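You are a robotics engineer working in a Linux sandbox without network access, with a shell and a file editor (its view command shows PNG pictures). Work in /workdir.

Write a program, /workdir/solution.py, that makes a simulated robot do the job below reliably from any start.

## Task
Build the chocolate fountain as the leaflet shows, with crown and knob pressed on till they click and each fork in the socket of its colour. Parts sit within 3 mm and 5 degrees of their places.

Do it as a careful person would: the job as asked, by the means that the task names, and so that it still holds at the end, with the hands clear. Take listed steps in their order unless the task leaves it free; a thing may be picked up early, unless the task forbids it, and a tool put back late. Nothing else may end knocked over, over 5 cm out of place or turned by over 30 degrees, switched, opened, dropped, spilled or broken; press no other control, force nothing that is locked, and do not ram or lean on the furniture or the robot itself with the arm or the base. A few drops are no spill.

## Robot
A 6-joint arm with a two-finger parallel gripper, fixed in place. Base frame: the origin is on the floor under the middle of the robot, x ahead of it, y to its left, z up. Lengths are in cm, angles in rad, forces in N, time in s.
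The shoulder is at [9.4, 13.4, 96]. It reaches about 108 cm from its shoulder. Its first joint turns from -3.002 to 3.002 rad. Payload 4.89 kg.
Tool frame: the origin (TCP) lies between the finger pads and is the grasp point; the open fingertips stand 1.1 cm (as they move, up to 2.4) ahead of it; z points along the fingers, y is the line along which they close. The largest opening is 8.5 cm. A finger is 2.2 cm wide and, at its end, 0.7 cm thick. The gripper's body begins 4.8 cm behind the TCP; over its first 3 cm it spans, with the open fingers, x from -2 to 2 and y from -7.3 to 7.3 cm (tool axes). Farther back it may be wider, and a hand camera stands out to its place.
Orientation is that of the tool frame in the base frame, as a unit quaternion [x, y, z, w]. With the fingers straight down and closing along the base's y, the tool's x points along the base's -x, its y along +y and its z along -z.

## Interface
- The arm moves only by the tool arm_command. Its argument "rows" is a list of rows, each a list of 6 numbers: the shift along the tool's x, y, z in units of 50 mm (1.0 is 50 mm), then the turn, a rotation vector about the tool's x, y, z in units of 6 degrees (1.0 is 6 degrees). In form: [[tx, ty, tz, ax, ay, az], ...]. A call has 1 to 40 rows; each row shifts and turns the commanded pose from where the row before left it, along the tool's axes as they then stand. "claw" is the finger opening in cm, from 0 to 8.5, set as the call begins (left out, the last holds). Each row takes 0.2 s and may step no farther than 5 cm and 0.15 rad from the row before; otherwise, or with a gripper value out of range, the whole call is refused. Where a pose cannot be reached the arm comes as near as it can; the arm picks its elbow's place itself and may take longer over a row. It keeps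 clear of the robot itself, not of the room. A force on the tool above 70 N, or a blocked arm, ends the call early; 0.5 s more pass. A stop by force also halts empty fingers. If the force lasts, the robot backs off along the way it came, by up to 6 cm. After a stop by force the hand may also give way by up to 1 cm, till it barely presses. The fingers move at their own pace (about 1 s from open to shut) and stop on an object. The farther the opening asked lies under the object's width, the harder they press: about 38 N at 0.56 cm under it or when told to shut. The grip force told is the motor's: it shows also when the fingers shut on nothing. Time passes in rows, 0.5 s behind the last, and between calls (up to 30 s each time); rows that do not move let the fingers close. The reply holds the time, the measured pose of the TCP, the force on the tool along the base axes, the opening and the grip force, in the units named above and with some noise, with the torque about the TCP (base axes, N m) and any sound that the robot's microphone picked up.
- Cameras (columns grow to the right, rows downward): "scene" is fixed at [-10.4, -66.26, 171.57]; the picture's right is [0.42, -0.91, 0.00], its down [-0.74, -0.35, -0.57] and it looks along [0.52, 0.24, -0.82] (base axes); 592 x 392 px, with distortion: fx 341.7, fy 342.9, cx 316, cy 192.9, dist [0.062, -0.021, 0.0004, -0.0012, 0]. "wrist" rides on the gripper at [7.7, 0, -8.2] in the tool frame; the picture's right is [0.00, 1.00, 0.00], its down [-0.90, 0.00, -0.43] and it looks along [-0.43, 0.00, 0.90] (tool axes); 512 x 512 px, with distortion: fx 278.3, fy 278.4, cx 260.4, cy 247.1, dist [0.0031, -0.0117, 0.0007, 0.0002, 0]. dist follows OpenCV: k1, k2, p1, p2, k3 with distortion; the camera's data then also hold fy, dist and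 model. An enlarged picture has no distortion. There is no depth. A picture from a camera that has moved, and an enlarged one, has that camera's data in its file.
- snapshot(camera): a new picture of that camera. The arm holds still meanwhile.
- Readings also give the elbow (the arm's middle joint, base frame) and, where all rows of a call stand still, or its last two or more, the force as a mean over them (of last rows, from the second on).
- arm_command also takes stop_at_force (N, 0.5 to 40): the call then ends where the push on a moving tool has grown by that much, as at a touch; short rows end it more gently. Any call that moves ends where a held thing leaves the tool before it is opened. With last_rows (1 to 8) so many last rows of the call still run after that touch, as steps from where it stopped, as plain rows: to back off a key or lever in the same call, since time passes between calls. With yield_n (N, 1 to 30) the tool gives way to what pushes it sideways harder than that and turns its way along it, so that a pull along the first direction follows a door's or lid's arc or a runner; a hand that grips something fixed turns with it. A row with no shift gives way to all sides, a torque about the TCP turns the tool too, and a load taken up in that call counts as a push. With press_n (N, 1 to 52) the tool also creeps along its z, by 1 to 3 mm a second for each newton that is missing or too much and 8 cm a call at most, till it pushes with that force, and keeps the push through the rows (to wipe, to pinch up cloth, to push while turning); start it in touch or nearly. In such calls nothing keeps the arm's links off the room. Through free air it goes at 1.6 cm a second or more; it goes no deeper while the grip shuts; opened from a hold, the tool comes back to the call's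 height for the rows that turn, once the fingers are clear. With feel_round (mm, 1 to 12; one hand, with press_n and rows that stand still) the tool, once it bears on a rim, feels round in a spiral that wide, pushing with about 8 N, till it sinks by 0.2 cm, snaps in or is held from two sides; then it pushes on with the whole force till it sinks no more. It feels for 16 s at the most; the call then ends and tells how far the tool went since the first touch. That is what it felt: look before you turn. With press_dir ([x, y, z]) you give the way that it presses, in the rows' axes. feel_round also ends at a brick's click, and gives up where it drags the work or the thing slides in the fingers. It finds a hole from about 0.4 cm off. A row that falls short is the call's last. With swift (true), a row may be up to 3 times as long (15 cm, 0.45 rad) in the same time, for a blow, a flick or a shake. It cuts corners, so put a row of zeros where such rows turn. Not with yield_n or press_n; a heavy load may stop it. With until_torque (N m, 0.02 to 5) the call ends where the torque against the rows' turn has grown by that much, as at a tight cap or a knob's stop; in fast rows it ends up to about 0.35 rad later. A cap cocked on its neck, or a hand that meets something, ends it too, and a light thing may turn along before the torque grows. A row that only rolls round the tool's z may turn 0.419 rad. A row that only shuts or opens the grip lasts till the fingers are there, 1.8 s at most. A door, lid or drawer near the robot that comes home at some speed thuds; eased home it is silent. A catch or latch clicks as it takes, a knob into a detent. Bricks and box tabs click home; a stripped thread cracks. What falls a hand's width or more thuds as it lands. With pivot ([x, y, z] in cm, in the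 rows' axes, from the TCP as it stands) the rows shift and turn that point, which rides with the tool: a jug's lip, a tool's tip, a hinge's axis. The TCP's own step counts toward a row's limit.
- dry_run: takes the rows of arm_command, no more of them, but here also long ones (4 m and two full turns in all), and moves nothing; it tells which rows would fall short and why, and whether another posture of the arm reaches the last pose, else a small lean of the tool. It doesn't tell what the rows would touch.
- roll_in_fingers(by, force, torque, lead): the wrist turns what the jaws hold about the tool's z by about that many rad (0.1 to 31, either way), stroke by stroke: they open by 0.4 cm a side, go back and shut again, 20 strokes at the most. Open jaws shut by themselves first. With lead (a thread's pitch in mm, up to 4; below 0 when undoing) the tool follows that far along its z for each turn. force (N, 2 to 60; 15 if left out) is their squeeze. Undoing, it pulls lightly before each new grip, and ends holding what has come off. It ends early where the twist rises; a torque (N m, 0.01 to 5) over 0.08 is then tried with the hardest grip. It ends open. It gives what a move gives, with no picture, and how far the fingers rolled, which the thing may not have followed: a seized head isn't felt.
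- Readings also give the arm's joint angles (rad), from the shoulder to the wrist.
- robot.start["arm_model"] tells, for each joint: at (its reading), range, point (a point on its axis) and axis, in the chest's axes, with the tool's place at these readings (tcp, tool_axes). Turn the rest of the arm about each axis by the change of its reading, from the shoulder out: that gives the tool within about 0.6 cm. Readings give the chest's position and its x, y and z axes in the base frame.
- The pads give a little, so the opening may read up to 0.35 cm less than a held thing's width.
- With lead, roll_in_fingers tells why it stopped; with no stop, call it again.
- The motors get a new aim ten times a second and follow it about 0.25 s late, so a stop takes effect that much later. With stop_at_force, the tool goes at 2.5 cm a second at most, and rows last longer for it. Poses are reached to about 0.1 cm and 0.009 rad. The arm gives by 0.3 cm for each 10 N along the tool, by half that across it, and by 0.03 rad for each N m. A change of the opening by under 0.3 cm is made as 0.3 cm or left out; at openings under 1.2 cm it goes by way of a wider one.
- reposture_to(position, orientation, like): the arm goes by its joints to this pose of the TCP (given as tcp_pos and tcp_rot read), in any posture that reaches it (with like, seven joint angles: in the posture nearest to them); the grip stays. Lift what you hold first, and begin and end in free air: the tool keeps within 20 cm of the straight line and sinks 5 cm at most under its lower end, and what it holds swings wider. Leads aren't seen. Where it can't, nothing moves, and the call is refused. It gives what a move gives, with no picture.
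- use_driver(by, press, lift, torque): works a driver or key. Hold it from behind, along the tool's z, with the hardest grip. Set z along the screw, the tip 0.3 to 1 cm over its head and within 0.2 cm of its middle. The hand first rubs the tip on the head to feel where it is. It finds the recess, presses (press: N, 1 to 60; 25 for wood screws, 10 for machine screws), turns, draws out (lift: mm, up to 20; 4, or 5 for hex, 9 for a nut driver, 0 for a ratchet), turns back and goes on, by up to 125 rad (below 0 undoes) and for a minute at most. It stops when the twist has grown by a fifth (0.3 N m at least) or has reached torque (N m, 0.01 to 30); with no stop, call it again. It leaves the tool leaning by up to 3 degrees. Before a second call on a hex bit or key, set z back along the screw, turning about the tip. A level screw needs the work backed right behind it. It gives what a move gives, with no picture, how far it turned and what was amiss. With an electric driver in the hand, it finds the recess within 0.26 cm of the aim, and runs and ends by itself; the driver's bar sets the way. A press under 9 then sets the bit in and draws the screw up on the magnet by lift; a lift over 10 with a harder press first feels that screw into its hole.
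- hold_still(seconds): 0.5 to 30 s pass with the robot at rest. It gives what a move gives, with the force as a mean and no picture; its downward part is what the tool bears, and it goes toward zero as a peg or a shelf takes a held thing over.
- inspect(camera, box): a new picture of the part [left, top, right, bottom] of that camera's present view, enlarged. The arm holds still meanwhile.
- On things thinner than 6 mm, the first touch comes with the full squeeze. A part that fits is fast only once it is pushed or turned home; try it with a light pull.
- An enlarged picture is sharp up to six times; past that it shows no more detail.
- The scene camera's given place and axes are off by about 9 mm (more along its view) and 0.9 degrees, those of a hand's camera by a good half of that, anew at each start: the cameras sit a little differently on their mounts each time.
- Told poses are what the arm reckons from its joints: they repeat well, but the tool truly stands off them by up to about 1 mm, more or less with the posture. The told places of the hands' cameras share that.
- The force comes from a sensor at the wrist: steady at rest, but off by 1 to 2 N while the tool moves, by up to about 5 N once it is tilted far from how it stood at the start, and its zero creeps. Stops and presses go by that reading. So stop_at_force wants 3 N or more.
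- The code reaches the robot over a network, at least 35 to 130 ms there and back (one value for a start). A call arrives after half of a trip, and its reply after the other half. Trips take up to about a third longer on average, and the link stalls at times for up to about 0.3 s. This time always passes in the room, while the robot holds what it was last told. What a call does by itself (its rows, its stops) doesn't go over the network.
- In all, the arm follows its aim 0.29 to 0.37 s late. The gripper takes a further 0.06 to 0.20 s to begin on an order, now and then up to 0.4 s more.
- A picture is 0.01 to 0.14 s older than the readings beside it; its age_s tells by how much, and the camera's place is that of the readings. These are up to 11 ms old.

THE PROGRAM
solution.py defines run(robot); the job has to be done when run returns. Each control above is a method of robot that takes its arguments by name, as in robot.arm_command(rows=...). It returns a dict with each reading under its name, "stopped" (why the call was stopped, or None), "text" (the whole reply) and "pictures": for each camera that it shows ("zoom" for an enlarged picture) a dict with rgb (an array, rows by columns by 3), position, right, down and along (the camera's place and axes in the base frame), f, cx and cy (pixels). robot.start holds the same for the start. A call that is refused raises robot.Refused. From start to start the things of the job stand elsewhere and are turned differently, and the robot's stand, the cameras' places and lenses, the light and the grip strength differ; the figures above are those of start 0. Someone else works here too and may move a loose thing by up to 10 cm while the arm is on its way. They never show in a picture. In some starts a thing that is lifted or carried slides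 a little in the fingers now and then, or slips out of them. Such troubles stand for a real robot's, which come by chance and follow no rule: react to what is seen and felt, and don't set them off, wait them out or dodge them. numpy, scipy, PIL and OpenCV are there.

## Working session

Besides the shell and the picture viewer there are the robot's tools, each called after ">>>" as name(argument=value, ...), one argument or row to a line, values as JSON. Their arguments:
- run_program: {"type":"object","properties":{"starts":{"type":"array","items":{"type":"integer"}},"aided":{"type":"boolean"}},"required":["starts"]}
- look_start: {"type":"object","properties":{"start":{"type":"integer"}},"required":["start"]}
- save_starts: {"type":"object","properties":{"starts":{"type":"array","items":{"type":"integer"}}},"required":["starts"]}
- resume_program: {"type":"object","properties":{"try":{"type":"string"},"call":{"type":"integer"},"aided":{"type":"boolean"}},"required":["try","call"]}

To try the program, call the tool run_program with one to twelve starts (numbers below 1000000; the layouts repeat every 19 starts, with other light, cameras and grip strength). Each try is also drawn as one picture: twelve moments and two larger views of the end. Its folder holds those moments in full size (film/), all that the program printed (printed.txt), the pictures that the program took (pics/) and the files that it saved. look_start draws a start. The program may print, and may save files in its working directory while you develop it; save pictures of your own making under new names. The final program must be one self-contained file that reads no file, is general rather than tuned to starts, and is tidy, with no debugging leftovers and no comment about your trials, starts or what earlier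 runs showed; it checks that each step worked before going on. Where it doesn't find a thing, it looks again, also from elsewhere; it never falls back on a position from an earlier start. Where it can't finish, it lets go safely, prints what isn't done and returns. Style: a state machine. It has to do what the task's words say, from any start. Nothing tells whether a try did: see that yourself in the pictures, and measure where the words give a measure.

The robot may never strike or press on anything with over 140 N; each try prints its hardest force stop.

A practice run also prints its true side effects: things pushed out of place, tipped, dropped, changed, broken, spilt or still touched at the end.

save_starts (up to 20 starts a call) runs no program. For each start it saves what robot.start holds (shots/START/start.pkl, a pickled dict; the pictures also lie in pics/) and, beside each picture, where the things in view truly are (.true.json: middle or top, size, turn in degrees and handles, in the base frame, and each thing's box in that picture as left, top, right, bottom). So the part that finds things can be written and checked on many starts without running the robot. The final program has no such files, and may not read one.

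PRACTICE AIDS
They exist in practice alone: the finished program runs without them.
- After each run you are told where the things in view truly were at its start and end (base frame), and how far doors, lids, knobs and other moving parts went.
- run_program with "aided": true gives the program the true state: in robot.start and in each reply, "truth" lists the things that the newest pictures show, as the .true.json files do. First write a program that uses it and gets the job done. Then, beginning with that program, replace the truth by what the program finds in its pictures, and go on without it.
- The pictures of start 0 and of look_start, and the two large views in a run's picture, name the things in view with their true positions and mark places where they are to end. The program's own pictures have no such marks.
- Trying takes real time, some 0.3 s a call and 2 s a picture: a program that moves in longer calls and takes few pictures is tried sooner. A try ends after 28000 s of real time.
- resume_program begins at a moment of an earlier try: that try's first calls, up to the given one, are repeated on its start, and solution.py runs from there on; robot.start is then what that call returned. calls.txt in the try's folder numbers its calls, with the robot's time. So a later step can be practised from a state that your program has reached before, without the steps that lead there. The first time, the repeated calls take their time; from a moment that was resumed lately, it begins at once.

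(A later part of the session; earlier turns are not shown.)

```bash
cd /workdir; cat src/e_search.py src/f_plan.py
```

```text
# ---------------------------------------------------------------- searching the table

WORKPLACE = (55.0, -45.0), 70.0
LEAFLET_SIZE, LEAFLET_LEAN = np.array([1.6, 43.0, 33.0]), 0.6


class TopView:
    """Pictures laid onto level planes and blended: a map of a square of the table. A screen's corners mark
    something that is left out of each picture."""

    CELL = 0.25

    def __init__(self, pictures, middle, reach, screen=None):
        self.pictures, self.layers = pictures, {}
        self.masks = [picture.free if screen is None else picture.without(picture.free, screen) for picture in pictures]
        steps = np.arange(-reach, reach, self.CELL)
        self.spots = np.dstack(np.meshgrid(middle[0] + steps, middle[1] + steps, [TABLE])).astype(np.float32)

    def layer(self, height):
        """The edge field and the tones on the plane that high over the table."""
        if height not in self.layers:
            points, edges, tone, total = self.spots + UP * height, 0, 0, 1e-3
            for picture, mask in zip(self.pictures, self.masks):
                pixels = picture.project(points)
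                steep = np.maximum(unit(picture.eye - points)[..., 2], 0)
                weight = (sample(mask, pixels) * steep ** 4)[..., None].astype(np.float32)
                edges += weight * edge_field(sample(picture.shades, pixels), 0.25)
                tone += weight * sample(picture.tones, pixels)
                total += weight
            self.layers[height] = edges / total, tone / total
        return self.layers[height]

    def gather(self, points, weights, maps):
        """For each spot, the mean of weights times maps(layer) at the points, counted from that spot."""
        half = int(np.abs(points[:, :2]).max() / self.CELL) + 2
        heights, total = np.round((points[:, 2] - TABLE) * 2) / 2, 0
        for height in np.unique(heights):
            kernel = np.zeros((2 * half + 1, 2 * half + 1, weights.shape[1]), np.float32)
            column, row = (np.round(points[heights == height, :2] / self.CELL).astype(int) + half).T
            np.add.at(kernel, (row, column), weights[heights == height] / len(points))
            for k, values in enumerate(maps(*self.layer(height))):
                total += cv2.filter2D(values, -1, kernel[..., k], borderType=cv2.BORDER_CONSTANT)
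        return total

    def edge_match(self, points, directions):
        return self.gather(points, -doubled(directions), lambda edges, _: cv2.split(edges))

    def colour_match(self, points, colour):
        return self.gather(points, np.ones((len(points), 1)), lambda _, tone: [likeness(tone, colour)])

    def match(self, shapes, at, core, colour):
        """For each spot, how well shapes that rest like this fit there in outline and colour."""
        points, directions = outline(shapes, at, at[:3, 3] + [0.1, 0, 500])
        points, core = apply(at, points), apply(at, core)
        if lies(at):
            points[:, 2] = core[:, 2] = at[2, 3]
        return self.edge_match(points, directions @ at[:3, :3].T) * (0.25 + self.colour_match(core, colour))

    def read(self, scores, points):
        return sample(scores, (points - self.spots[0, 0]) / self.CELL)

    def peaks(self, scores, count):
        """The best spots, as shifts from the origin, and their scores."""
        found = np.flatnonzero(scores == cv2.dilate(scores, np.ones((11, 11))))
        found = found[np.argsort(-scores.ravel()[found])[:count]]
        return [(self.spots.reshape(-1, 3)[k] * [1, 1, 0], float(scores.ravel()[k])) for k in found]


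def spot_base(picture):
    """The best fit of the base in one picture: first its round housing, then the turn that suits its sockets."""
    view = TopView([picture], *WORKPLACE)
    hub = view.peaks(view.match(HOUSING, upright(UP * TABLE), circle(6.4, 4.2, 24), WHITE), 1)[0][0] + UP * TABLE
    ring = circle(0.93, TABLE + 6, 24)
    scores = view.edge_match(ring, unit(np.cross(UP, ring)))
    scores += sum(view.colour_match(ring * [0.8, 0.8, 1], colour) for colour in COLOURS.values())
    guesses = [upright(hub, yaw) for yaw in span(math.pi, 0.03)]
    sockets = np.array([apply(guess, [(*spot, 0) for spot in SOCKETS]) for guess in guesses])
    best = view.read(cv2.dilate(scores, np.ones((3, 3))), sockets).sum(1).argmax()
    return sight_base(picture, guesses[best], 0.8)


def sight_base(picture, guess, reach):
    """Fits the base in one picture, letting it be off in all the ways that a wrong camera mount would show."""
    middle = apply(guess, BASE_MIDDLE)
    ranges = {0: span(reach, 0.2), 1: span(reach, 0.2), 2: span(2.1, 0.7), 5: span(0.06, 0.03)}
    return locate([picture], BASE, guess, pose(middle, towards(picture.eye - middle)), ranges, [1, 1, 1, 0.02, 0.02, 0.03])


def calibrate(camera, sightings, guess):
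    """Corrects the camera's mount so that the sightings (picture, match) of the base agree; returns its pose."""
    marks, told = np.vstack([circle(7, 4, 6), [(*spot, 6) for spot in SOCKETS]]), camera.mount

    def poses(values):
        return guess @ upright((*values[:2], 0), values[2]), told @ nudges(values[3:])[0]

    def misfit(values):
        base, mount = poses(values)
        errors = [values[3:] / [1, 1, 1.5, 0.02, 0.02, 0.02]]
        for picture, match in sightings:
            seen = apply(match.at, marks)
            error = picture.project(apply(base, marks), picture.tool @ mount) - picture.project(seen)
            errors.append(error.ravel() / max(1.0, 0.1 * picture.scale(seen).mean()))
        return np.concatenate(errors)

    base, camera.mount = poses(least_squares(misfit, np.zeros(9), loss="soft_l1").x)
    return base


def match_sockets(pictures, base):
    """Each fork's socket, by colour."""
    fits = [[colour_share(pictures, apply(base, circle(0.7, 5.0, 12) + [*spot, 0]), part.colour) for spot in SOCKETS]
            for part in FORKS]
    return {FORKS[row]: SOCKETS[column] for row, column in zip(*linear_sum_assignment(fits, maximize=True))}


def find_table(view, base):
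    """The pose of the table's top, x pointing away from the robot, and half its depth and length."""
    redness = cv2.blur(view.layer(0.0)[1][..., 0], (5, 5))
    wood = np.median(view.read(redness, apply(base, circle(14, 0, 60) + BASE_MIDDLE)[None]))
    mask = cv2.morphologyEx(np.uint8(redness > wood - 0.07), cv2.MORPH_OPEN, np.ones((25, 25)))
    pieces = cv2.findContours(mask, cv2.RETR_EXTERNAL, cv2.CHAIN_APPROX_SIMPLE)[0]
    areas = [cv2.contourArea(piece) for piece in pieces]
    border = np.vstack([piece for piece, area in zip(pieces, areas) if area > 0.2 * max(areas)])
    corners = cv2.boxPoints(cv2.minAreaRect(border)) * view.CELL + view.spots[0, 0, :2]
    middle = np.array([*corners.mean(0), TABLE])
    depth, length = sorted([corners[1] - corners[0], corners[2] - corners[1]], key=np.linalg.norm)
    depth *= np.sign(depth @ (middle - SHOULDER)[:2])
    return upright(middle, bearing(depth)), np.linalg.norm([depth, length], axis=1) / 2


def find_leaflet(view, heading):
    """The pose of the leaflet's middle, from its lower edge: white paper with wood before it and beside it."""
    across, beside, candidates = span(20, 1.0), [-24, -23, -22, 22, 23, 24], []
    for yaw in heading + span(0.3, 0.03):
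        at = upright(UP * TABLE, yaw)
        edge, paper, before, flanks = (apply(at, [(x, y, 0) for x in depths for y in sides]) for depths, sides in
                                       (([0], across), ([0.75, 2], across), ([-1, -2], across), ([0.5, 1.5], beside)))
        scores = view.edge_match(edge, np.tile(at[:3, 1], (len(edge), 1))) + view.colour_match(paper, WHITE)
        scores -= view.colour_match(before, WHITE) + view.colour_match(flanks, WHITE) / 2
        candidates += [(score, shifted(at, spot)) for spot, score in view.peaks(scores, 1)]
    lower_edge = max(candidates, key=lambda candidate: candidate[0])[1]
    return lower_edge @ pose((0.4, 0, 0), turn([0, LEAFLET_LEAN, 0])) @ pose(UP * 16.1)


def lying(part, height):
    """Poses all round of a part that lies with its middle that high over the origin."""
    rotations = [turn(UP * yaw) @ turn([0, math.pi / 2, 0]) for yaw in HEADINGS]
    return [pose(UP * (TABLE + height) - rotation[:, 2] * part.height / 2, rotation) for rotation in rotations]


def ways_to_rest(part):
    """Groups of poses over the origin: first as the part is laid out, then as it may end up after a fall."""
    standing = upright(UP * TABLE)
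    groups = [lying(part, 2.0) if part in FORKS else [shifted(standing, UP * 0.6 * (part is AUGER))]]
    if part.height > part.radius:
        groups.append(lying(part, part.radius))
    if part.may_overturn:
        groups.append([part.overturned(standing)])
    if part.height < 4:
        groups.append([shifted(standing, UP * height) for height in (1.0, 2.5, 4.5)])
    return groups


def fit_resting(pictures, part, guess, reach, others, free=False):
    """Fits a part that rests about like the guess. Only if it is free may its height and slant change."""
    frame = upright(part.middle(guess), bearing(guess[:3, 2]))
    shifts = span(reach, 0.2 if free else 0.1)
    ranges, slack = {0: shifts, 1: shifts}, np.array([0.5, 0.5, 0, 0, 0, 0])
    if lies(guess):
        ranges[5], slack[5] = span(0.08, 0.04), 0.1
    if part is AUGER:
        spin = 3 if lies(guess) else 5
        ranges[spin], slack[spin] = HEADINGS[::9 if free else 3] - math.pi, 1.0
    if free:
        ranges[2], ranges[4], slack[2], slack[4] = span(0.9, 0.3), span(0.2, 0.1), 0.5, 0.1
        if not lies(guess) and part is not AUGER:
            ranges[3], slack[3] = span(0.2, 0.1), 0.1
    match = locate(pictures, part.shapes, guess, frame, ranges, slack, others, tries=2)
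    return match if colour_share(pictures, apply(match.at, part.core), part.colour) > 0.2 else Match(guess, 0.0, 0)


def fit_seated(pictures, part, seat, others):
    ranges = {5: span(math.pi, 0.2)} if part is AUGER else {2: [0.0]}
    return locate(pictures, part.shapes, seat, seat, ranges, [0.1, 0.1, 0.2, 0.04, 0.04, part is AUGER], others, tries=2)


def fit_stuck(pictures, part, seat, others):
    """Fits a part that has caught, perhaps askew, somewhere on its way down to the seat."""
    guesses = [shifted(seat, UP * height) for height in np.arange(1.0, part.entry + 1, 2.0)]
    return max((fit_resting(pictures, part, guess, 0.4, others, free=True) for guess in guesses),
               key=lambda match: match.support)


def search(view, part, rests, allowed, others, fallen):
    """The best fit of a part, among the spots that look most like one of these rests from above."""
    shapes = [*part.shapes, AUGER_STAND] if part is AUGER and not fallen else part.shapes
    candidates = [(score, shifted(at, spot)) for at in rests
                  for spot, score in view.peaks(view.match(shapes, at, part.core, part.colour) * allowed, 3)]
    best, best_merit = Match(None, 0.0, 0), 0.0
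    for score, guess in sorted(candidates, key=lambda candidate: -candidate[0])[:3]:
        middle = part.middle(guess)
        pictures = sorted((picture for picture in view.pictures if picture.shows(middle)),
                          key=lambda picture: distance(picture.eye, middle))[:3]
        if pictures and score > best_merit:
            match = fit_resting(pictures, part, guess, 0.8 if fallen else 0.4, others, free=fallen)
            if score * match.support > best_merit:
                best, best_merit = match, score * match.support
    return best


def face_window(picture, column):
    """Turns the column's frame so that its x points through one of the three dark windows in its foot."""
    def brightness(heights):
        rings = np.array([apply(column, circle(COLUMN.radius, z, 360)) for z in heights])
        return sample(picture.tones, picture.project(rings))[..., 2].mean(0)

    facing = circle(1, 0, 360) @ unit(apply(inverse(column), picture.eye) * [1, 1, 0])
    weight = np.maximum(facing - 0.2, 0).reshape(3, -1)
    darker = (brightness([1.3, 1.5]) - brightness([0.4, 0.6, 0.8])).reshape(3, -1)
    darker = uniform_filter1d((darker * weight).sum(0) / weight.sum(0), 37, mode="wrap")
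    return spun(column, math.radians(darker.argmax()))


def fit_held(picture, part, expected, others):
    """Fits a part in the fingers: where it should be, or else slid and swivelled between the pads."""
    tool = picture.tool
    across = unit(np.cross(tool[:3, 1], expected[:3, 2]))
    frame = pose(apply(tool, UP * (tip_reach(part.width) - 0.8)),
                 np.column_stack([across, np.cross(expected[:3, 2], across), expected[:3, 2]]))
    firm = {0: span(0.24, 0.08), 1: span(0.08, 0.08), 2: span(0.24, 0.08)}
    slid = {0: span(0.9 if part in FORKS else 0.3, 0.1), 2: np.arange(-0.3 * part.height, 0.4, 0.12), 4: span(0.4, 0.025)}
    slack = np.array([0.15, 0.1, 0.2, 0.015, 0.03, 0.1 if part is AUGER else 0.01])
    if part.grip_radius:
        firm = {0: span(0.15, 0.15), 2: span(0.3, 0.15), 3: span(0.2, 0.02), 4: span(0.1, 0.025)}
        slid.update({0: span(0.3, 0.3), 3: span(0.3, 0.025), 4: span(0.3, 0.03)})
        slack[2:5] = 0.3, 0.1, 0.1
    first, second = (locate([picture], part.shapes, expected, frame, ranges, slack, others, tries=3) for ranges in (firm, slid))
    return second if second.support > first.support + 0.15 and second.points > 0.7 * first.points else first


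# ---------------------------------------------------------------- what is where, and how to take it

class Scene:
    """What is known of the table. Loose parts have poses in the robot's frame, fitted ones in the base's."""

    def __init__(self):
        self.base = self.table = self.half_table = self.leaflet = self.auger_stand = None
        self.sockets, self.loose, self.fitted = {}, {}, {}

    def survey_furniture(self, pictures):
        view = TopView(pictures, *WORKPLACE)
        self.table, self.half_table = find_table(view, self.base)
        self.leaflet = find_leaflet(view, bearing(self.table[:3, 0]))

    def seat(self, part):
        spot = PIN if part is KNOB else self.sockets.get(part, (0, 0))
        return self.base @ pose((*spot, part.seat))

    def places(self, without=None):
        places = {**self.loose, **{part: self.base @ at for part, at in self.fitted.items()}}
        return {part: at for part, at in places.items() if part is not without}

    def bodies(self, without=None):
        """Everything that may hide a part from the camera."""
        return [(BASE, self.base), *((part.shapes, at) for part, at in self.places(without).items())]

    def room(self, without=None):
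        """Besides the things on it, the table has walls behind it and to its left, and a neighbour to its right."""
        drums = base_drums(self.base) + [drum for part, at in self.places(without).items() for drum in part.drums(at)]
        if self.auger_stand is not None:
            drums.append((*self.auger_stand[:2], AUGER_STAND.radius, TABLE + 2.4))
        depth, length = self.half_table
        beyond = [((depth + 101, 0, 0), (100, 300, 200)), ((0, length + 101, 0), (300, 100, 200)),
                  ((0, -length - 105, 0), (depth, 100, 18))]
        return Room(drums, [(self.leaflet, LEAFLET_SIZE / 2), *((self.table @ pose(at), size) for at, size in beyond)])

    def top_view(self, pictures, middle, reach):
        corners = [LEAFLET_SIZE / 2 * (x, y, z) for x in (-1, 1) for y in (-1, 1) for z in (-1, 1)]
        return TopView(pictures, middle, reach, apply(self.leaflet, corners))

    def find(self, view, part, enough):
        """Searches the view for a loose part, where no other part is known to be. If it is not seen
        standing with enough support, it may have fallen."""
        allowed = (np.abs(apply(inverse(self.table), view.spots)[..., :2]) < self.half_table + [5, 0]).all(-1)
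        taken = [(*self.base[:2, 3], 1.5), *((*self.seat(other)[:2, 3], 1.5) for other in self.fitted)]
        taken += [drum[:3] for other, at in self.loose.items() if other is not part for drum in other.drums(at)]
        if self.auger_stand is not None and part is not AUGER:
            taken.append((*self.auger_stand[:2], AUGER_STAND.radius))
        for x, y, radius in taken if part not in FORKS else ():
            allowed &= np.hypot(view.spots[..., 0] - x, view.spots[..., 1] - y) > radius
        laid_out, *fallen = ways_to_rest(part)
        match = search(view, part, laid_out, allowed, self.bodies(part), fallen=False)
        if match.support >= enough:
            return match
        other = max((search(view, part, rests, allowed, self.bodies(part), fallen=True) for rests in fallen),
                    key=lambda found: found.support)
        return other if other.support > match.support + 0.05 else match

    def free_spot(self, part):
        """A roomy spot on the table near the part, in easy reach."""
        grid = np.meshgrid(*(span(half - 14, 3.0) for half in self.half_table), [0.0])
        spots = apply(self.table, np.stack(grid, -1).reshape(-1, 3))
        gaps = self.room(part).gaps_beside(spots)
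        detour = np.linalg.norm(spots - self.loose[part][:3, 3], axis=1)
        stretch = np.abs(np.linalg.norm(spots - SHOULDER, axis=1) - 78)
        return spots[np.argmax(np.minimum(gaps, 16) - 0.1 * detour - 0.2 * stretch)]

    def put(self, part, at):
        self.loose[part] = at
        if part is AUGER and slant(at) < 0.1:
            self.auger_stand = at[:3, 3]


def survey_poses(round_number):
    """An inner and an outer arc of poses high over the table; each round has its own."""
    shift = (0, 0.2, -0.2)[round_number % 3]
    inner = [(angle, 55, -0.17) for angle in (-0.26, -0.79, -1.31)]
    outer = [(angle, 79, 0.17) for angle in (-1.26, -0.79, -0.31)]
    return [pose(SHOULDER + radius * level(angle + shift / 2) + UP * 19, attitude(angle - 2 * shift, tilt))
            for angle, radius, tilt in inner + outer]


def viewpoints(room, target, away, count):
    """Tool poses whose camera sees the target from that far away: from above, then from far apart sides."""
    eye, sight = np.array([7.7, 0, -8.2]), np.array([-math.sin(0.26), 0, math.cos(0.26)])
    rotations = [attitude(heading, tilt) for tilt in (-0.26, 0.0, 0.3) for heading in HEADINGS[::2]]
    tools = np.array([pose(target - rotation @ (eye + away * sight), rotation) for rotation in rotations])
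    costs = room.crowding(tools, OPEN)
    tools, costs = tools[costs < 6], costs[costs < 6]
    if not len(tools):
        return []
    sights = tools[:, :3, :3] @ sight
    chosen = [np.argmin(sights[:, 2] + 0.01 * costs)]
    for _ in range(count - 1):
        apart = np.linalg.norm(sights[:, None] - sights[chosen], axis=2).min(1)
        chosen.append(np.argmax(apart - 0.03 * costs))
    tools = tools[sorted(set(chosen))]
    return list(tools[np.argsort(solve_arm(tools)[1][:, 5])])


def standing_grasps(part, at, tilt):
    """Tool poses all round a standing part. A tilted pad grips with its lower corner."""
    contact = np.array([0.85 * min(1.0, tilt / 0.35), -part.grip_radius, tip_reach(part.width)])
    rotations = [attitude(heading, tilt) for heading in HEADINGS]
    frame = pose(at[:3, 3], towards(at[:3, 2]))
    return [frame @ pose(UP * part.grip - rotation @ contact, rotation) for rotation in rotations]


def lying_grasps(part, at, tilt):
    """Tool poses across a lying part, the fingers tilted towards its foot: upright or leaning to a side,
    with the camera before or behind them."""
    middle, way = apply(at, UP * max(part.grip, part.height / 2)), level(bearing(-at[:3, 2]))
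    depth = min(1.0, middle[2] - TABLE - 0.2)
    back, ahead = min(depth * math.tan(tilt), 1.0), min(depth / math.tan(tilt), 2.2 / math.cos(tilt))
    rotation = attitude(bearing(way), tilt)
    corner = -UP * depth - way * (ahead - back) / 2
    tool = pose(corner - rotation @ [PAD_HALF_WIDTH, 0, tip_reach(part.width)], rotation)
    return [spun(pose(middle, turn(way * lean)) @ tool, roll) for lean in (0, -0.25, 0.25) for roll in (0, math.pi)]


def seat_turns(room, part, seat, held):
    """The seat turned all round, with the cost of fitting a part that is held like this, cheapest first.
    A part that isn't round should face as in the leaflet."""
    seats = [spun(seat, yaw) for yaw in HEADINGS]
    costs = room.crowding([shifted(at, UP * part.let_go) @ inverse(held) for at in seats],
                          opening_for(part.width), part.entry - part.let_go + 3)
    costs += 40 * (np.cos(part.symmetry * HEADINGS) < 0.999)
    return [(costs[k], seats[k]) for k in np.argsort(costs) if np.isfinite(costs[k])]


@dataclass
class Plan:
    cost: float
    held: np.ndarray  # the part's pose in the tool frame
    end: np.ndarray   # the pose in which it is to be let go
    lead_in: float    # how far over the grasp the fingertips are clear of the part
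    width: float      # between the fingers


def fitting_plans(room, part, at, seat):
    """The ways to take a part that also let the hand fit it."""
    if lies(at):
        choices = [(lying_grasps(part, at, tilt), 60 * abs(tilt - 0.6) + np.repeat([0, 25, 25], 2))
                   for tilt in np.arange(0.05, 1.2, 0.11)]
        lead_in, picks = part.radius + 1.9, slice(3)
    else:
        choices = [(standing_grasps(part, at, tilt), 170 * tilt) for tilt in (0, 0.26, 0.44, 0.61, 0.79)]
        lead_in, picks = part.height - part.grip + 0.8, slice(0, 18, 3)
    for grasps, awkwardness in choices:
        costs = room.crowding(grasps, opening_for(part.width), lead_in + 1) + awkwardness
        for k in np.argsort(costs)[picks]:
            if np.isfinite(costs[k]):
                held = inverse(grasps[k]) @ at
                for cost, turned in seat_turns(room, part, seat, held)[:6:2]:
                    yield Plan(costs[k] + cost, held, turned, lead_in, part.width)


def righting_plans(room, part, at, spot):
    """The ways to take a part that is upside down and to tip it past its edge, just over that spot.
    One that is too wide for the fingers is taken between its bore and its rim."""
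    inner = -part.radius if 2 * part.radius < OPEN - 0.8 else part.shapes[0].section[:, 0].min()
    width, lead_in = part.radius - inner, part.height + 0.8
    corner = np.array([-PAD_HALF_WIDTH, -(part.radius + inner) / 2, tip_reach(width)])
    rotations = [attitude(heading, -0.9) for heading in HEADINGS]
    grasps = [pose(apply(at, UP * (part.height - 0.3)) - rotation @ corner, rotation) for rotation in rotations]
    costs = room.crowding(grasps, opening_for(width), lead_in + 1)
    for k in np.argsort(costs)[:9:3]:
        held = inverse(grasps[k]) @ at
        for tilt in np.arange(0.7, 1.4, 0.07):
            ends = [pose(rotation=attitude(heading, tilt)) @ held for heading in HEADINGS]
            ends = [shifted(end, spot + UP * 1.5 - [*end[:2, 3], part.hull(end)[:, 2].min()]) for end in ends]
            totals = costs[k] + room.crowding(ends @ inverse(held), opening_for(width), 6) + 100 * (1.4 - tilt)
            if np.isfinite(totals.min()):
                yield Plan(totals.min(), held, ends[totals.argmin()], lead_in, width)
```

```bash
cd /workdir; cat src/g_job.py
```

```text
# ---------------------------------------------------------------- the job

class State(Enum):
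    SURVEY = auto()     # picture the whole table
    CALIBRATE = auto()  # find the base, and correct the camera's mount on it
    MAP = auto()        # find the loose parts
    CHOOSE = auto()     # pick the leaflet's next step
    APPROACH = auto()   # look at the part from close by
    GRASP = auto()
    TURN_OVER = auto()  # right a part that has fallen upside down
    CARRY = auto()
    ALIGN = auto()      # measure the part in the fingers, and the base under it
    FIT = auto()
    PRESS = auto()
    VERIFY = auto()
    RECOVER = auto()    # get clear after a trouble
    SEARCH = auto()     # look round for a part that isn't where it should be
    PUT_BACK = auto()
    INSPECT = auto()    # look over the finished fountain
    PARK = auto()
    DONE = auto()


class Job:
    MOST_TROUBLES = 12  # for each part
    MOST_SURVEYS = 3    # in a row that miss what is needed
    GLIMPSED = 0.48     # the least support of a match that is worth a closer look
    SEEN = 0.55         # the least support of a match that is believed

    def __init__(self, robot):
        self.robot, self.arm, self.scene = robot, Arm(robot), Scene()
        self.camera = Camera(robot, self.arm)
        self.pictures, self.vain_surveys = [], 0
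        self.part = self.plan = None
        self.held = None  # the part's pose in the tool frame while the fingers have it
        self.dropped, self.clicked, self.askew = set(), set(), []
        self.troubles, self.refits = Counter(), 0

    def run(self):
        state = State.SURVEY
        while state is not State.DONE:
            try:
                state = getattr(self, state.name.lower())()
            except (Trouble, self.robot.Refused) as trouble:
                print(f"{self.part.name if self.part else 'table'}, {state.name.lower()}: {trouble}")
                self.troubles[self.part] += 1
                beyond_help = state is State.PARK or self.troubles[self.part] > self.MOST_TROUBLES + 3
                state = State.DONE if beyond_help else State.RECOVER
        missing = [part.name for part in LEAFLET_ORDER if part not in self.scene.fitted or part in self.askew]
        print(f"Not done: {', '.join(missing)}." if missing else "The fountain is built.")

    # ------------------------------------------------------------ helpers

    def carried_balls(self, opening, held):
        balls = hand_balls(opening)
        return balls if held is None else np.vstack([balls, carry_balls(held[None], self.part.balls)[0]])

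    def room(self):
        if self.scene.base is None:
            return Room([(*WORKPLACE[0], WORKPLACE[1], TABLE + 27)], [])
        return self.scene.room(None if self.held is None else self.part)

    def route_to(self, goal):
        return self.room().route(self.arm.aim, goal, self.carried_balls(self.arm.width, self.held))

    def go(self, goal):
        self.arm.travel(self.route_to(goal))

    def look_round(self, tools, take):
        """A picture from each of the poses that the arm can get to."""
        if self.arm.opening < OPEN - 0.1:
            self.arm.set_fingers(OPEN)
        pictures = []
        for tool in tools:
            path = self.route_to(tool)
            if path is not None and self.arm.reaches(path):
                self.arm.travel(path)
                pictures.append(take())
        if not pictures:
            raise Trouble("there is no place to look from")
        return pictures

    def look_at_part(self, reach, either_way_up=False):
        """Measures the loose part from where the hand is; returns how far it lies from where it was believed to."""
        part, believed = self.part, self.scene.loose[self.part]
        picture = self.camera.close(part.hull(believed), reach + 0.5)
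        guesses = [believed, part.overturned(believed)] if either_way_up else [believed]
        match = max((fit_resting([picture], part, guess, reach, self.scene.bodies(part)) for guess in guesses),
                    key=lambda found: found.support)
        if match.support < self.SEEN:
            raise Trouble("it is not where it was seen")
        self.scene.put(part, face_window(picture, match.at) if part is COLUMN else match.at)
        return distance(part.middle(match.at), part.middle(believed))

    def grasp_pose(self):
        return self.scene.loose[self.part] @ inverse(self.plan.held)

    def over(self, seat, held, margin):
        """The tool's pose that holds the part that far over where it begins to slide on."""
        return shifted(seat, UP * (self.part.entry + margin)) @ inverse(held)

    def make_plan(self):
        """Chooses the cheapest grasp with which the robot can run the whole way to the part's end."""
        part, scene = self.part, self.scene
        room, at = scene.room(part), scene.loose[part]
        if upside_down(at):
            plans = righting_plans(room, part, at, scene.free_spot(part))
        else:
            plans = fitting_plans(room, part, at, scene.seat(part))
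        for plan in sorted(plans, key=lambda plan: plan.cost)[:20]:
            grasp, load = at @ inverse(plan.held), self.carried_balls(plan.width, plan.held)
            there = self.route_to(shifted(grasp, UP * plan.lead_in))
            onwards = room.route(shifted(grasp, UP * 3), self.over(plan.end, plan.held, 3), load)
            if there and onwards and self.arm.reaches([*there, grasp, *onwards, plan.end @ inverse(plan.held)]):
                self.plan = plan
                return
        raise Trouble("there is no way to take it")

    def check_grip(self):
        if self.arm.width < 0.12:
            raise Trouble("the fingers are empty")

    def lift_clear(self, least=3.0):
        """Goes straight up till the hand and its load are free of everything, as far as the arm reaches."""
        room, balls = self.room(), self.carried_balls(self.arm.width, self.held)
        tools = [shifted(self.arm.aim, UP * height) for height in np.arange(least, 21.0)]
        tools = [tool for tool, reach in zip(tools, solve_arm(tools)[0]) if reach > -0.05]
        if tools:
            free = room.arm_gaps(tools, balls).min(1) > 0.5
            self.arm.travel(straight(self.arm.aim, tools[free.argmax()], 1.2))

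    def lower(self, goal):
        """Feels the held part down to the tool's goal, circling where it meets a rim; returns whether it got there."""
        arm, overshoot = self.arm, 0.0 if self.part.let_go else 0.3
        for _ in range(3):
            below = pose((*arm.aim[:2, 3], goal[2, 3] - overshoot), goal[:3, :3])
            if not arm.feel(below, 5, 0.25) or arm.tool[2, 3] < goal[2, 3] + 0.3:
                return True
            arm.feel_round()
            self.check_grip()
            if arm.tool[2, 3] < goal[2, 3] + 0.35:
                return True
        return False

    def release(self):
        self.held = None
        self.arm.set_fingers(opening_for(self.arm.width))
        self.arm.rise(self.part.height - self.part.grip + 2)

    def fit_seated(self, pictures, part):
        return fit_seated(pictures, part, self.scene.seat(part), self.scene.bodies(part))

    def is_seated(self, part, match):
        off = distance(part.middle(match.at), part.middle(self.scene.seat(part)))
        return match.support >= self.SEEN and off < 0.45 and slant(match.at) < 0.08

    def note_fitted(self):
        self.scene.loose.pop(self.part, None)
        self.scene.fitted[self.part] = inverse(self.scene.base) @ self.scene.seat(self.part)
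        return State.CHOOSE

    # ------------------------------------------------------------ states

    def survey(self):
        if self.vain_surveys >= self.MOST_SURVEYS:
            print(f"The {self.part.name if self.part else 'base'} is nowhere to be seen.")
            return State.PARK
        self.lift_clear()
        self.pictures = self.look_round(survey_poses(self.vain_surveys), self.camera.wide)
        self.vain_surveys += 1
        return State.MAP if self.scene.sockets else State.CALIBRATE

    def calibrate(self):
        scene = self.scene
        sightings = [(picture, spot_base(picture)) for picture in self.pictures]
        sightings = [(picture, match) for picture, match in sightings if match.support > 0.62 and match.points > 500]
        if not sightings:
            return State.SURVEY
        best = max((match for _, match in sightings), key=lambda match: match.support * match.points).at
        scene.base = upright((*best[:2, 3], TABLE), bearing(best[:3, 0]))
        scene.survey_furniture(self.pictures)
        rim = apply(scene.base, circle(11, 0, 12) + BASE_MIDDLE)
        pictures = self.look_round(viewpoints(scene.room(), rim.mean(0), 34, 4), lambda: self.camera.close(rim, 2))
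        close = [(picture, sight_base(picture, scene.base, 2.4)) for picture in pictures]
        close = [(picture, match) for picture, match in close if match.support > 0.65]
        if len(close) < 2:
            return State.SURVEY
        scene.base = calibrate(self.camera, sightings + close, scene.base)
        scene.sockets = match_sockets([picture for picture, _ in close], scene.base)
        scene.survey_furniture(self.pictures)
        return State.MAP

    def map(self):
        view = self.scene.top_view(self.pictures, *WORKPLACE)
        for part in SEARCH_ORDER:
            if part not in self.scene.fitted:
                match = self.scene.find(view, part, self.GLIMPSED)
                if match.support >= self.GLIMPSED:
                    self.scene.put(part, match.at)
        return State.CHOOSE

    def choose(self):
        to_do = [part for part in LEAFLET_ORDER if part not in self.scene.fitted]
        if not to_do:
            return State.INSPECT
        self.part = to_do[0]
        unseen = [part for part in to_do if part not in self.scene.loose]
        # A tall part that has not been seen could be knocked over.
        if self.part in unseen or {AUGER, COLUMN} & set(unseen):
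            return State.SURVEY
        self.vain_surveys = 0
        return State.APPROACH

    def approach(self):
        self.make_plan()
        hovers = [shifted(self.grasp_pose(), UP * (self.plan.lead_in + height)) for height in (5, 3, 1)]
        hover = next(tool for tool in hovers if solve_arm([tool])[0][0] > 0)
        self.go(hover)
        self.arm.set_fingers(max(opening_for(self.plan.width), 6.0))
        self.look_at_part(1.0, either_way_up=self.part.may_overturn and self.part in self.dropped)
        return State.GRASP

    def grasp(self):
        arm, part = self.arm, self.part
        self.make_plan()
        width, lead_in = self.plan.width, self.plan.lead_in
        arm.set_fingers(opening_for(width))
        self.go(shifted(self.grasp_pose(), UP * lead_in))
        if self.look_at_part(0.6) > 0.3:
            raise Trouble("it is moving")
        goal = self.grasp_pose()
        arm.settle(shifted(goal, UP * lead_in))
        if arm.feel(goal, 5, 0.5) and arm.tool[2, 3] > goal[2, 3] + 0.3:
            raise Trouble("the fingers meet something on their way down")
        arm.set_fingers(0)
        if not max(width - 0.5, 0.12) < arm.width < width + 0.4:
            raise Trouble("the fingers have not closed on it")
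        self.held, self.refits = inverse(arm.tool) @ self.scene.loose[part], 0
        if upside_down(self.scene.loose[part]):
            return State.TURN_OVER
        if not part.grip_radius:
            self.held[1, 3] -= apply(self.held, UP * part.grip)[1]
        return State.CARRY

    def turn_over(self):
        arm, goal = self.arm, self.plan.end @ inverse(self.held)
        self.lift_clear()
        self.go(shifted(goal, UP * 2))
        arm.feel(goal, 5, 0.5)
        self.check_grip()
        self.scene.loose[self.part], self.held = self.plan.end, None
        arm.set_fingers(opening_for(arm.width + 1))
        arm.travel(straight(arm.aim, arm.aim @ pose(-UP * 8), 0.6))
        arm.wait(1.5)
        return State.SEARCH

    def carry(self):
        self.lift_clear(5.5)
        goal, load = self.over(self.plan.end, self.held, 3), self.carried_balls(self.arm.width, self.held)
        self.arm.travel(self.room().low_route(self.arm.aim, goal, load))
        return State.ALIGN

    def align(self):
        arm, part, scene = self.arm, self.part, self.scene
        self.check_grip()
        self.follow_base()
        for _ in range(3):
            expected = arm.tool @ self.held
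            picture = self.camera.close(part.hull(expected), 1.0 + 0.15 * part.height)
            match = fit_held(picture, part, expected, ())
            if match.support < self.SEEN:
                raise Trouble("it can't be made out in the fingers")
            self.held = inverse(arm.tool) @ match.at
            self.choose_turn()
            goal = self.over(self.plan.end, self.held, 0.8)
            if distance(match.at[:3, 3], expected[:3, 3]) < 0.5 and slant(match.at) < 0.03:
                break
            self.go(shifted(goal, UP))
        self.go(shifted(goal, UP * 0.5))
        arm.settle(goal)
        return State.FIT

    def follow_base(self):
        """Checks that the base still stands where it did, and corrects its pose if it has been moved."""
        scene, picture = self.scene, self.camera.wide()
        others = [*scene.bodies(self.part)[1:], (self.part.shapes, self.arm.tool @ self.held)]
        slack, seat = [0.3, 0.3, 0, 0, 0, 0.03], scene.seat(self.part)
        match = refine([picture], BASE, scene.base, scene.base, slack, others)
        if match.support < 0.45 and match.points > 150:
            ranges = {0: span(10, 0.25), 1: span(10, 0.25), 5: span(0.4, 0.04)}
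            match = locate([picture], BASE, scene.base, scene.base, ranges, slack, others)
        change = match.at @ inverse(scene.base)
        if match.support > 0.6 and match.points > 150 and distance((change @ seat)[:3, 3], seat[:3, 3]) > 0.25:
            scene.base, self.plan.end = match.at, change @ self.plan.end

    def choose_turn(self):
        """Keeps the planned turn of the seat if the hand still gets there, else takes the next best."""
        part, room, planned = self.part, self.room(), self.plan.end
        seats = [seat for _, seat in seat_turns(room, part, self.scene.seat(part), self.held)]
        seats.sort(key=lambda seat: not np.allclose(seat, planned, atol=0.01))
        for seat in seats[:8]:
            path = self.route_to(self.over(seat, self.held, 1.5))
            if path and self.arm.reaches([*path, seat @ inverse(self.held)]):
                self.plan.end = seat
                return
        raise Trouble("the hand can't get to the seat with it")

    def fit(self):
        self.arm.sounds.clear()
        goal = shifted(self.plan.end, UP * self.part.let_go) @ inverse(self.held)
        if not self.lower(goal):
            raise Trouble("it does not go down onto its seat")
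        self.check_grip()
        self.scene.loose[self.part] = self.plan.end
        self.release()
        return State.PRESS if self.part.press_width else State.VERIFY

    def press(self):
        arm, part = self.arm, self.part
        top = apply(self.scene.seat(part), UP * part.height)
        rotations = [attitude(heading, tilt) for tilt in (0, 0.15) for heading in HEADINGS]
        tools = [pose(top - rotation[:, 2] * tip_reach(part.press_width), rotation) for rotation in rotations]
        costs = self.scene.room(part).crowding(tools, part.press_width, 3) + 200 * np.array([1 + tool[2, 2] for tool in tools])
        tool = tools[np.argmin(costs + np.abs(solve_arm(tools)[1][:, 5] - solve_arm([arm.aim])[1][0, 5]))]
        arm.set_fingers(part.press_width)
        self.go(shifted(tool, UP * 2))
        arm.settle(shifted(tool, UP * 1.2))
        for force in (6, 12, 18, 26, 34):
            if "snap" not in arm.sounds:
                arm.feel(shifted(tool, -UP * 1.2), force, 0.06)
        arm.travel(straight(arm.aim, shifted(tool, UP * 4), 1.5))
        if "snap" not in arm.sounds:
            raise Trouble("it has not clicked")
        self.clicked.add(part)
        arm.set_fingers(opening_for(part.width))
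        return State.VERIFY

    def verify(self):
        part, seat = self.part, self.scene.seat(self.part)
        self.arm.wait(1.0)
        if not self.is_seated(part, self.fit_seated([self.camera.close(part.hull(seat), 1.0)], part)):
            raise Trouble("it is not seen on its seat")
        return self.note_fitted()

    def recover(self):
        arm, part, give_up = self.arm, self.part, self.troubles[self.part] >= self.MOST_TROUBLES
        arm.wait(1.5)
        if self.held is not None and arm.width > 0.12:
            self.refits += 1
            spent = give_up or self.refits > 2 or upside_down(self.scene.loose[part])
            return State.PUT_BACK if spent else State.CARRY
        if self.held is not None:
            self.dropped.add(part)
            self.scene.loose[part], self.held = upright((*part.middle(arm.tool @ self.held)[:2], TABLE)), None
        if part is None:
            return State.PARK if give_up else State.SURVEY
        if arm.opening < opening_for(arm.width):
            arm.set_fingers(opening_for(arm.width))
        self.lift_clear()
        return State.PARK if give_up else State.SEARCH if part in self.scene.loose else State.SURVEY

    def search(self):
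        part, scene, seat = self.part, self.scene, self.scene.seat(self.part)
        last_seen = part.middle(scene.loose[part])
        pictures = self.look_round(viewpoints(scene.room(), last_seen, 38, 3), self.camera.wide)
        del scene.loose[part]
        match = scene.find(scene.top_view(pictures, last_seen, 24), part, 1.0 if part in self.dropped else 0.7)
        if distance(last_seen[:2], seat[:2, 3]) < 8:
            seated, stuck = self.fit_seated(pictures, part), fit_stuck(pictures, part, seat, scene.bodies(part))
            match = stuck if stuck.support > match.support else match
            if self.is_seated(part, seated) and seated.support > match.support - 0.05:
                scene.loose[part] = seated.at
                return State.PRESS if part.press_width and part not in self.clicked else self.note_fitted()
        if match.support < self.GLIMPSED:
            return State.SURVEY
        scene.put(part, match.at)
        return State.APPROACH

    def put_back(self):
        """Sets the part down where it came from or, with no way there, on whatever is under the hand."""
        arm, goal = self.arm, self.scene.loose[self.part] @ inverse(self.held)
        self.lift_clear()
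        path = self.route_to(shifted(goal, UP * 3))
        if path:
            arm.travel(path)
            self.lower(goal)
        else:
            arm.feel(shifted(arm.aim, UP * (TABLE - arm.aim[2, 3])), 5, 0.5)
        self.scene.loose[self.part] = arm.tool @ self.held
        self.release()
        return State.PARK if self.troubles[self.part] >= self.MOST_TROUBLES else State.SEARCH

    def inspect(self):
        """The auger and the column are out of sight by now."""
        scene = self.scene
        hull = np.vstack([part.hull(at) for part, at in scene.places().items()])
        tools = viewpoints(scene.room(), apply(scene.base, (4, 0, 10)), 36, 3)
        pictures = self.look_round(tools, lambda: self.camera.close(hull, 1))
        matches = {part: self.fit_seated(pictures, part) for part in LEAFLET_ORDER if part not in (AUGER, COLUMN)}
        self.askew = [part for part, match in matches.items() if match.points > 100 and not self.is_seated(part, match)]
        for part in self.askew:
            if part in (KNOB, CROWN, *FORKS):  # the others lie under parts that are fitted
                self.part, scene.loose[part] = part, scene.base @ scene.fitted.pop(part)
                raise Trouble("it has left its seat")
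        return State.PARK

    def park(self):
        self.lift_clear()
        self.look_round(survey_poses(0)[1:2], lambda: None)
        return State.DONE


def run(robot):
    Job(robot).run()
```

```bash
cd /workdir; cat src/dbg.py work/rig.py work/ed.py work/rep.py
```

```text
# ---------------------------------------------------------------- development only
import pickle as _pickle, time as _time, traceback as _tb, builtins as _b
class _Spy:
    def __init__(s,robot):
        s._r=robot; s.start=robot.start; s.Refused=robot.Refused; s.log=[]; s.n=0; s.truth={t['name']:t for t in robot.start.get('truth',[])}; s.t=0; s.tag=''
    def __getattr__(s,name):
        def call(**k):
            s.n+=1; rep=getattr(s._r,name)(**k)
            s.truth.update({t['name']:t for t in rep.get('truth',[])}); s.t=rep.get('t',s.t)
            s.log.append(dict(n=s.n,call=name,tag=s.tag,args={a:b for a,b in k.items() if a!='rows'},rows=len(k.get('rows',[])),**{a:b for a,b in rep.items() if a not in('pictures',)}))
            if rep.get('stopped') and name!='dry_run': note('    stop',rep['stopped'][:60],np.array(rep['tcp_pos']),np.array(rep['wrist_force']),rep['width'],rep.get('heard',''))
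            elif rep.get('heard'): note('    heard',rep['heard'])
            if 'would fall short' in rep: note('    dry',rep['would fall short'][:120])
            return rep
        return call
_file=open('log.txt','w',buffering=1); _states=[]
def note(*a):
    _b.print(f'[{_spy.n} {_spy.t:.0f}s]',*[np.round(x,2).tolist() if isinstance(x,np.ndarray) else round(float(x),2) if isinstance(x,float) else x for x in a],file=_file)
def print(*a):
    note('!!',*a); _b.print(f'[{_spy.n}]',*a)
def _true(part):
    return next((t for n,t in _spy.truth.items() if n.replace('fountain ','').replace('dipping ','').replace('speed ','')==part.name),None)
def _err(part,at):
    t=_true(part)
    return '' if t is None or at is None else f"err {np.round(part.middle(at)-t['centre'],2).tolist()} tilt {t['tilt']}"
def _wrap_state(name):
    f=getattr(Job,name)
    def g(s):
        _spy.tag=name+' '+(s.part.name if s.part else ''); note(_spy.tag.upper(),'cpu',round(_time.process_time()))
        _states.append(dict(n=_spy.n,state=name,part=s.part and s.part.name,mount=s.camera.mount,base=s.scene.base,held=s.held,loose={p.name:a for p,a in s.scene.loose.items()},fitted=[p.name for p in s.scene.fitted],table=s.scene.table,half=s.scene.half_table,leaflet=s.scene.leaflet,stand=s.scene.auger_stand,aim=s.arm.aim,sockets={p.name:a for p,a in s.scene.sockets.items()}))
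        return f(s)
    setattr(Job,name,g)
for _s in State:
    if _s is not State.DONE: _wrap_state(_s.name.lower())
def _wrap(owner,name,say):
    f=owner[name] if isinstance(owner,dict) else getattr(owner,name)
    def g(*a,**k):
        r=f(*a,**k); say(r,*a,**k); return r
    owner.__setitem__(name,g) if isinstance(owner,dict) else setattr(owner,name,g)
def _m(label,part,m): note('  ',label,part.name,m.support,m.points,*((part.middle(m.at),round(math.degrees(slant(m.at)),1)) if m.at is not None else ()),_err(part,m.at))
_wrap(globals(),'fit_held',lambda r,p,part,e,*a,**k:(_m('held',part,r),note('     moved',part.middle(r.at)-part.middle(e))))
_wrap(globals(),'fit_resting',lambda r,ps,part,*a,**k:_m('look',part,r) if _spy.tag.split()[0] in('approach','grasp') else None)
_wrap(globals(),'search',lambda r,v,part,*a,**k:_m('search'+' fallen'*k['fallen'],part,r))
_wrap(Job,'fit_seated',lambda r,s,ps,part:(_m('seated',part,r),note('     off',part.middle(r.at)-part.middle(s.scene.seat(part)))))
_wrap(globals(),'fit_stuck',lambda r,ps,part,*a:_m('stuck',part,r))
_wrap(Job,'make_plan',lambda r,s:note('   plan',s.plan.cost,'tilt',round(math.degrees(math.pi-slant(s.grasp_pose()))),'roll',solve_arm([s.grasp_pose(),s.plan.end@inverse(s.plan.held)])[1][:,5],'spin',round(math.degrees(turn_between(s.scene.base,s.plan.end)[2]))))
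_wrap(Job,'lower',lambda r,s,goal:note('   lowered',r,s.arm.tool[:3,3]-goal[:3,3],s.arm.width))
_wrap(Scene,'survey_furniture',lambda r,s,p:note('   table',s.table[:2,3],s.half_table,s.leaflet[:3,3],'base',s.base[:2,3],math.degrees(bearing(s.base[:3,0]))))
_wrap(globals(),'sight_base',lambda r,*a:note('   base',r.support,r.points))
_wrap(Job,'turn_over',lambda r,s:note('   let go at slant',math.degrees(slant(s.plan.end))))
DROP=[]
#DROP#
_rng=np.random.default_rng(); _travel=Arm.travel; _carry=Job.carry
def _dropping_carry(s):
    todo=[d for d in DROP if d[0]==s.part.name]
    if not todo: return _carry(s)
    DROP.remove(todo[0]); _,height,tilt=todo[0]; arm=s.arm
    s.lift_clear(height)
    mid=s.part.middle(arm.aim@s.held)
    for t in (tilt,-tilt,tilt/2,0):
        goal=pose(mid)@pose(rotation=turn(arm.aim[:3,1]*t))@pose(-mid)@arm.aim
        path=straight(arm.aim,goal,3)
        if solve_arm(path)[0].min()>0 and s.room().arm_gaps(path,hand_balls(arm.width)).min()>0.5: break
    arm.travel(path); arm.set_fingers(min(8.5,arm.width+2)); arm.wait(0.5); arm.rise(8); arm.set_fingers(0); arm.rise(-3)
    note('   test drop',height,t)
    raise Trouble('TEST DROP')
Job.carry=_dropping_carry
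_run=run
def run(robot):
    global _spy
    _spy=_Spy(robot)
    try: _run(_spy)
    except BaseException:
        _tb.print_exc(file=_file); raise
    finally:
        _pickle.dump(_spy.log,open('log.pkl','wb')); _pickle.dump(_states,open('states.pkl','wb')); note('cpu',_time.process_time())
"""offline access to runs of the state machine"""
import pickle,glob,os,json,cv2,numpy as np,types,sys,math
from scipy.spatial.transform import Rotation
S=types.ModuleType('S'); sys.modules['S']=S
exec(compile(''.join(open(f'/workdir/src/{n}.py').read() for n in 'a_head b_shapes b_things c_arm d_vision e_search f_plan g_job'.split()),'S','exec'),S.__dict__)
def pic(f):
    d=json.load(open(f[:-4]+'.json')); d['rgb']=cv2.imread(f)[...,::-1].copy(); return d
def tool(r): return S.pose(r['tcp_pos'],Rotation.from_quat(r['tcp_rot']).as_matrix())
class Run:
    def __init__(s,run):
        run=s.dir=run if '/' in run else 'runs/'+run
        s.L=pickle.load(open(f'{run}/log.pkl','rb')); s.states=pickle.load(open(f'{run}/states.pkl','rb'))
        fs=sorted((f for f in glob.glob(f'{run}/pics/*.png') if not os.path.basename(f).startswith('000')),key=lambda f:int(os.path.basename(f).split('_')[0]))
        s.shots=[];last=None;truth={}
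        for l in s.L:
            if 'tcp_pos' in l: last=l
            truth={**truth,**{t['name']:t for t in l.get('truth',[])}}
            if l['call'] in('snapshot','inspect'): s.shots.append(dict(tag=l['tag'],n=l['n'],reading=last,truth=truth,args=l['args']))
        assert len(s.shots)==len(fs),(len(s.shots),len(fs))
        for o,f in zip(s.shots,fs): o['file']=f
        s.camera=types.SimpleNamespace(mount=s.states[-1]['mount'])
    def told(s): s.camera.mount=s.states[0]['mount']
    def picture(s,o):
        if isinstance(o,int): o=next(x for x in s.shots if x['n']==o)
        return S.Picture(s.camera,pic(o['file']),tool(o['reading']),o['reading']['width'])
    def tagged(s,tag): return [o for o in s.shots if o['tag'].startswith(tag)]
    def state(s,n): return [x for x in s.states if x['n']<=n][-1]
    def scene(s,n):
        st=s.state(n); sc=S.Scene(); P={p.name:p for p in S.LEAFLET_ORDER}
        sc.base,sc.table,sc.half_table,sc.leaflet,sc.auger_stand=st['base'],st['table'],st['half'],st['leaflet'],st['stand']
        sc.sockets={P[k]:v for k,v in st['sockets'].items()}; sc.loose={P[k]:v for k,v in st['loose'].items()}
        sc.fitted={P[k]:S.inverse(sc.base)@sc.seat(P[k]) for k in st['fitted']}
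        return sc
PART={p.name:p for p in S.LEAFLET_ORDER}
def draw(p,shapes,at,others=(),im=None,col=(255,0,255)):
    im=p.rgb.copy() if im is None else im
    pts,_=p.outline(shapes,at,others)
    for u,v in p.project(S.apply(at,pts)): cv2.circle(im,(int(round(u)),int(round(v))),1,col,-1)
    return im
def save(ims,out='/tmp/t.png',cols=4,size=400):
    o=[]
    for im in ims:
        h,w=im.shape[:2]; k=size/max(h,w); c=np.zeros((size,size,3),np.uint8); r=cv2.resize(im,(int(w*k),int(h*k)),interpolation=cv2.INTER_AREA); c[:r.shape[0],:r.shape[1]]=r if r.ndim==3 else r[...,None]; o.append(c)
    cols=min(cols,len(o))
    while len(o)%cols: o.append(o[0]*0)
    cv2.imwrite(out,np.vstack([np.hstack(o[i:i+cols]) for i in range(0,len(o),cols)])[...,::-1])
def untone(t):
    g=t[...,2]-(t[...,0]+t[...,1])/3
    return np.clip(np.exp(np.dstack([g+t[...,0],g,g+t[...,1]]))-8,0,255).astype(np.uint8)
def sub(path,old,new):
    s=open(path).read(); assert s.count(old)==1,(path,s.count(old),old[:60]); open(path,'w').write(s.replace(old,new))
def between(path,a,b,new):
    s=open(path).read(); assert s.count(a)==1,(a,s.count(a)); i=s.index(a); j=s.index(b,i+len(a)) if b else len(s); open(path,'w').write(s[:i]+new+s[j:])
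A,B,T,C,D,E,F,G=[f'/workdir/src/{n}.py' for n in 'a_head b_shapes b_things c_arm d_vision e_search f_plan g_job'.split()]
"""short report of runs: python3 work/rep.py 016"""
import sys,glob,re,pickle,numpy as np
for run in sorted(glob.glob(f'/workdir/runs/{sys.argv[1]}_*'),key=lambda r:int(r.split('start')[-1])):
    try: T=open(run+'/log.txt').read().splitlines()
    except OSError: print(run,'no log'); continue
    print('==',run.split('/')[-1],T[-1])
    for l in T:
        if '!!' in l and 'is built' not in l or 'Error' in l or 'thud' in l: print('    ',l[:150])
        m=re.search(r'\]    (look|held|seated|search) ([a-z ]+?) (\d\.\d+) (\d+) \[',l)
        if m and 'fallen' not in m[2] and float(m[3])<(0.55 if m[1]=='search' else 0.63): print('       low',l[:130])
```

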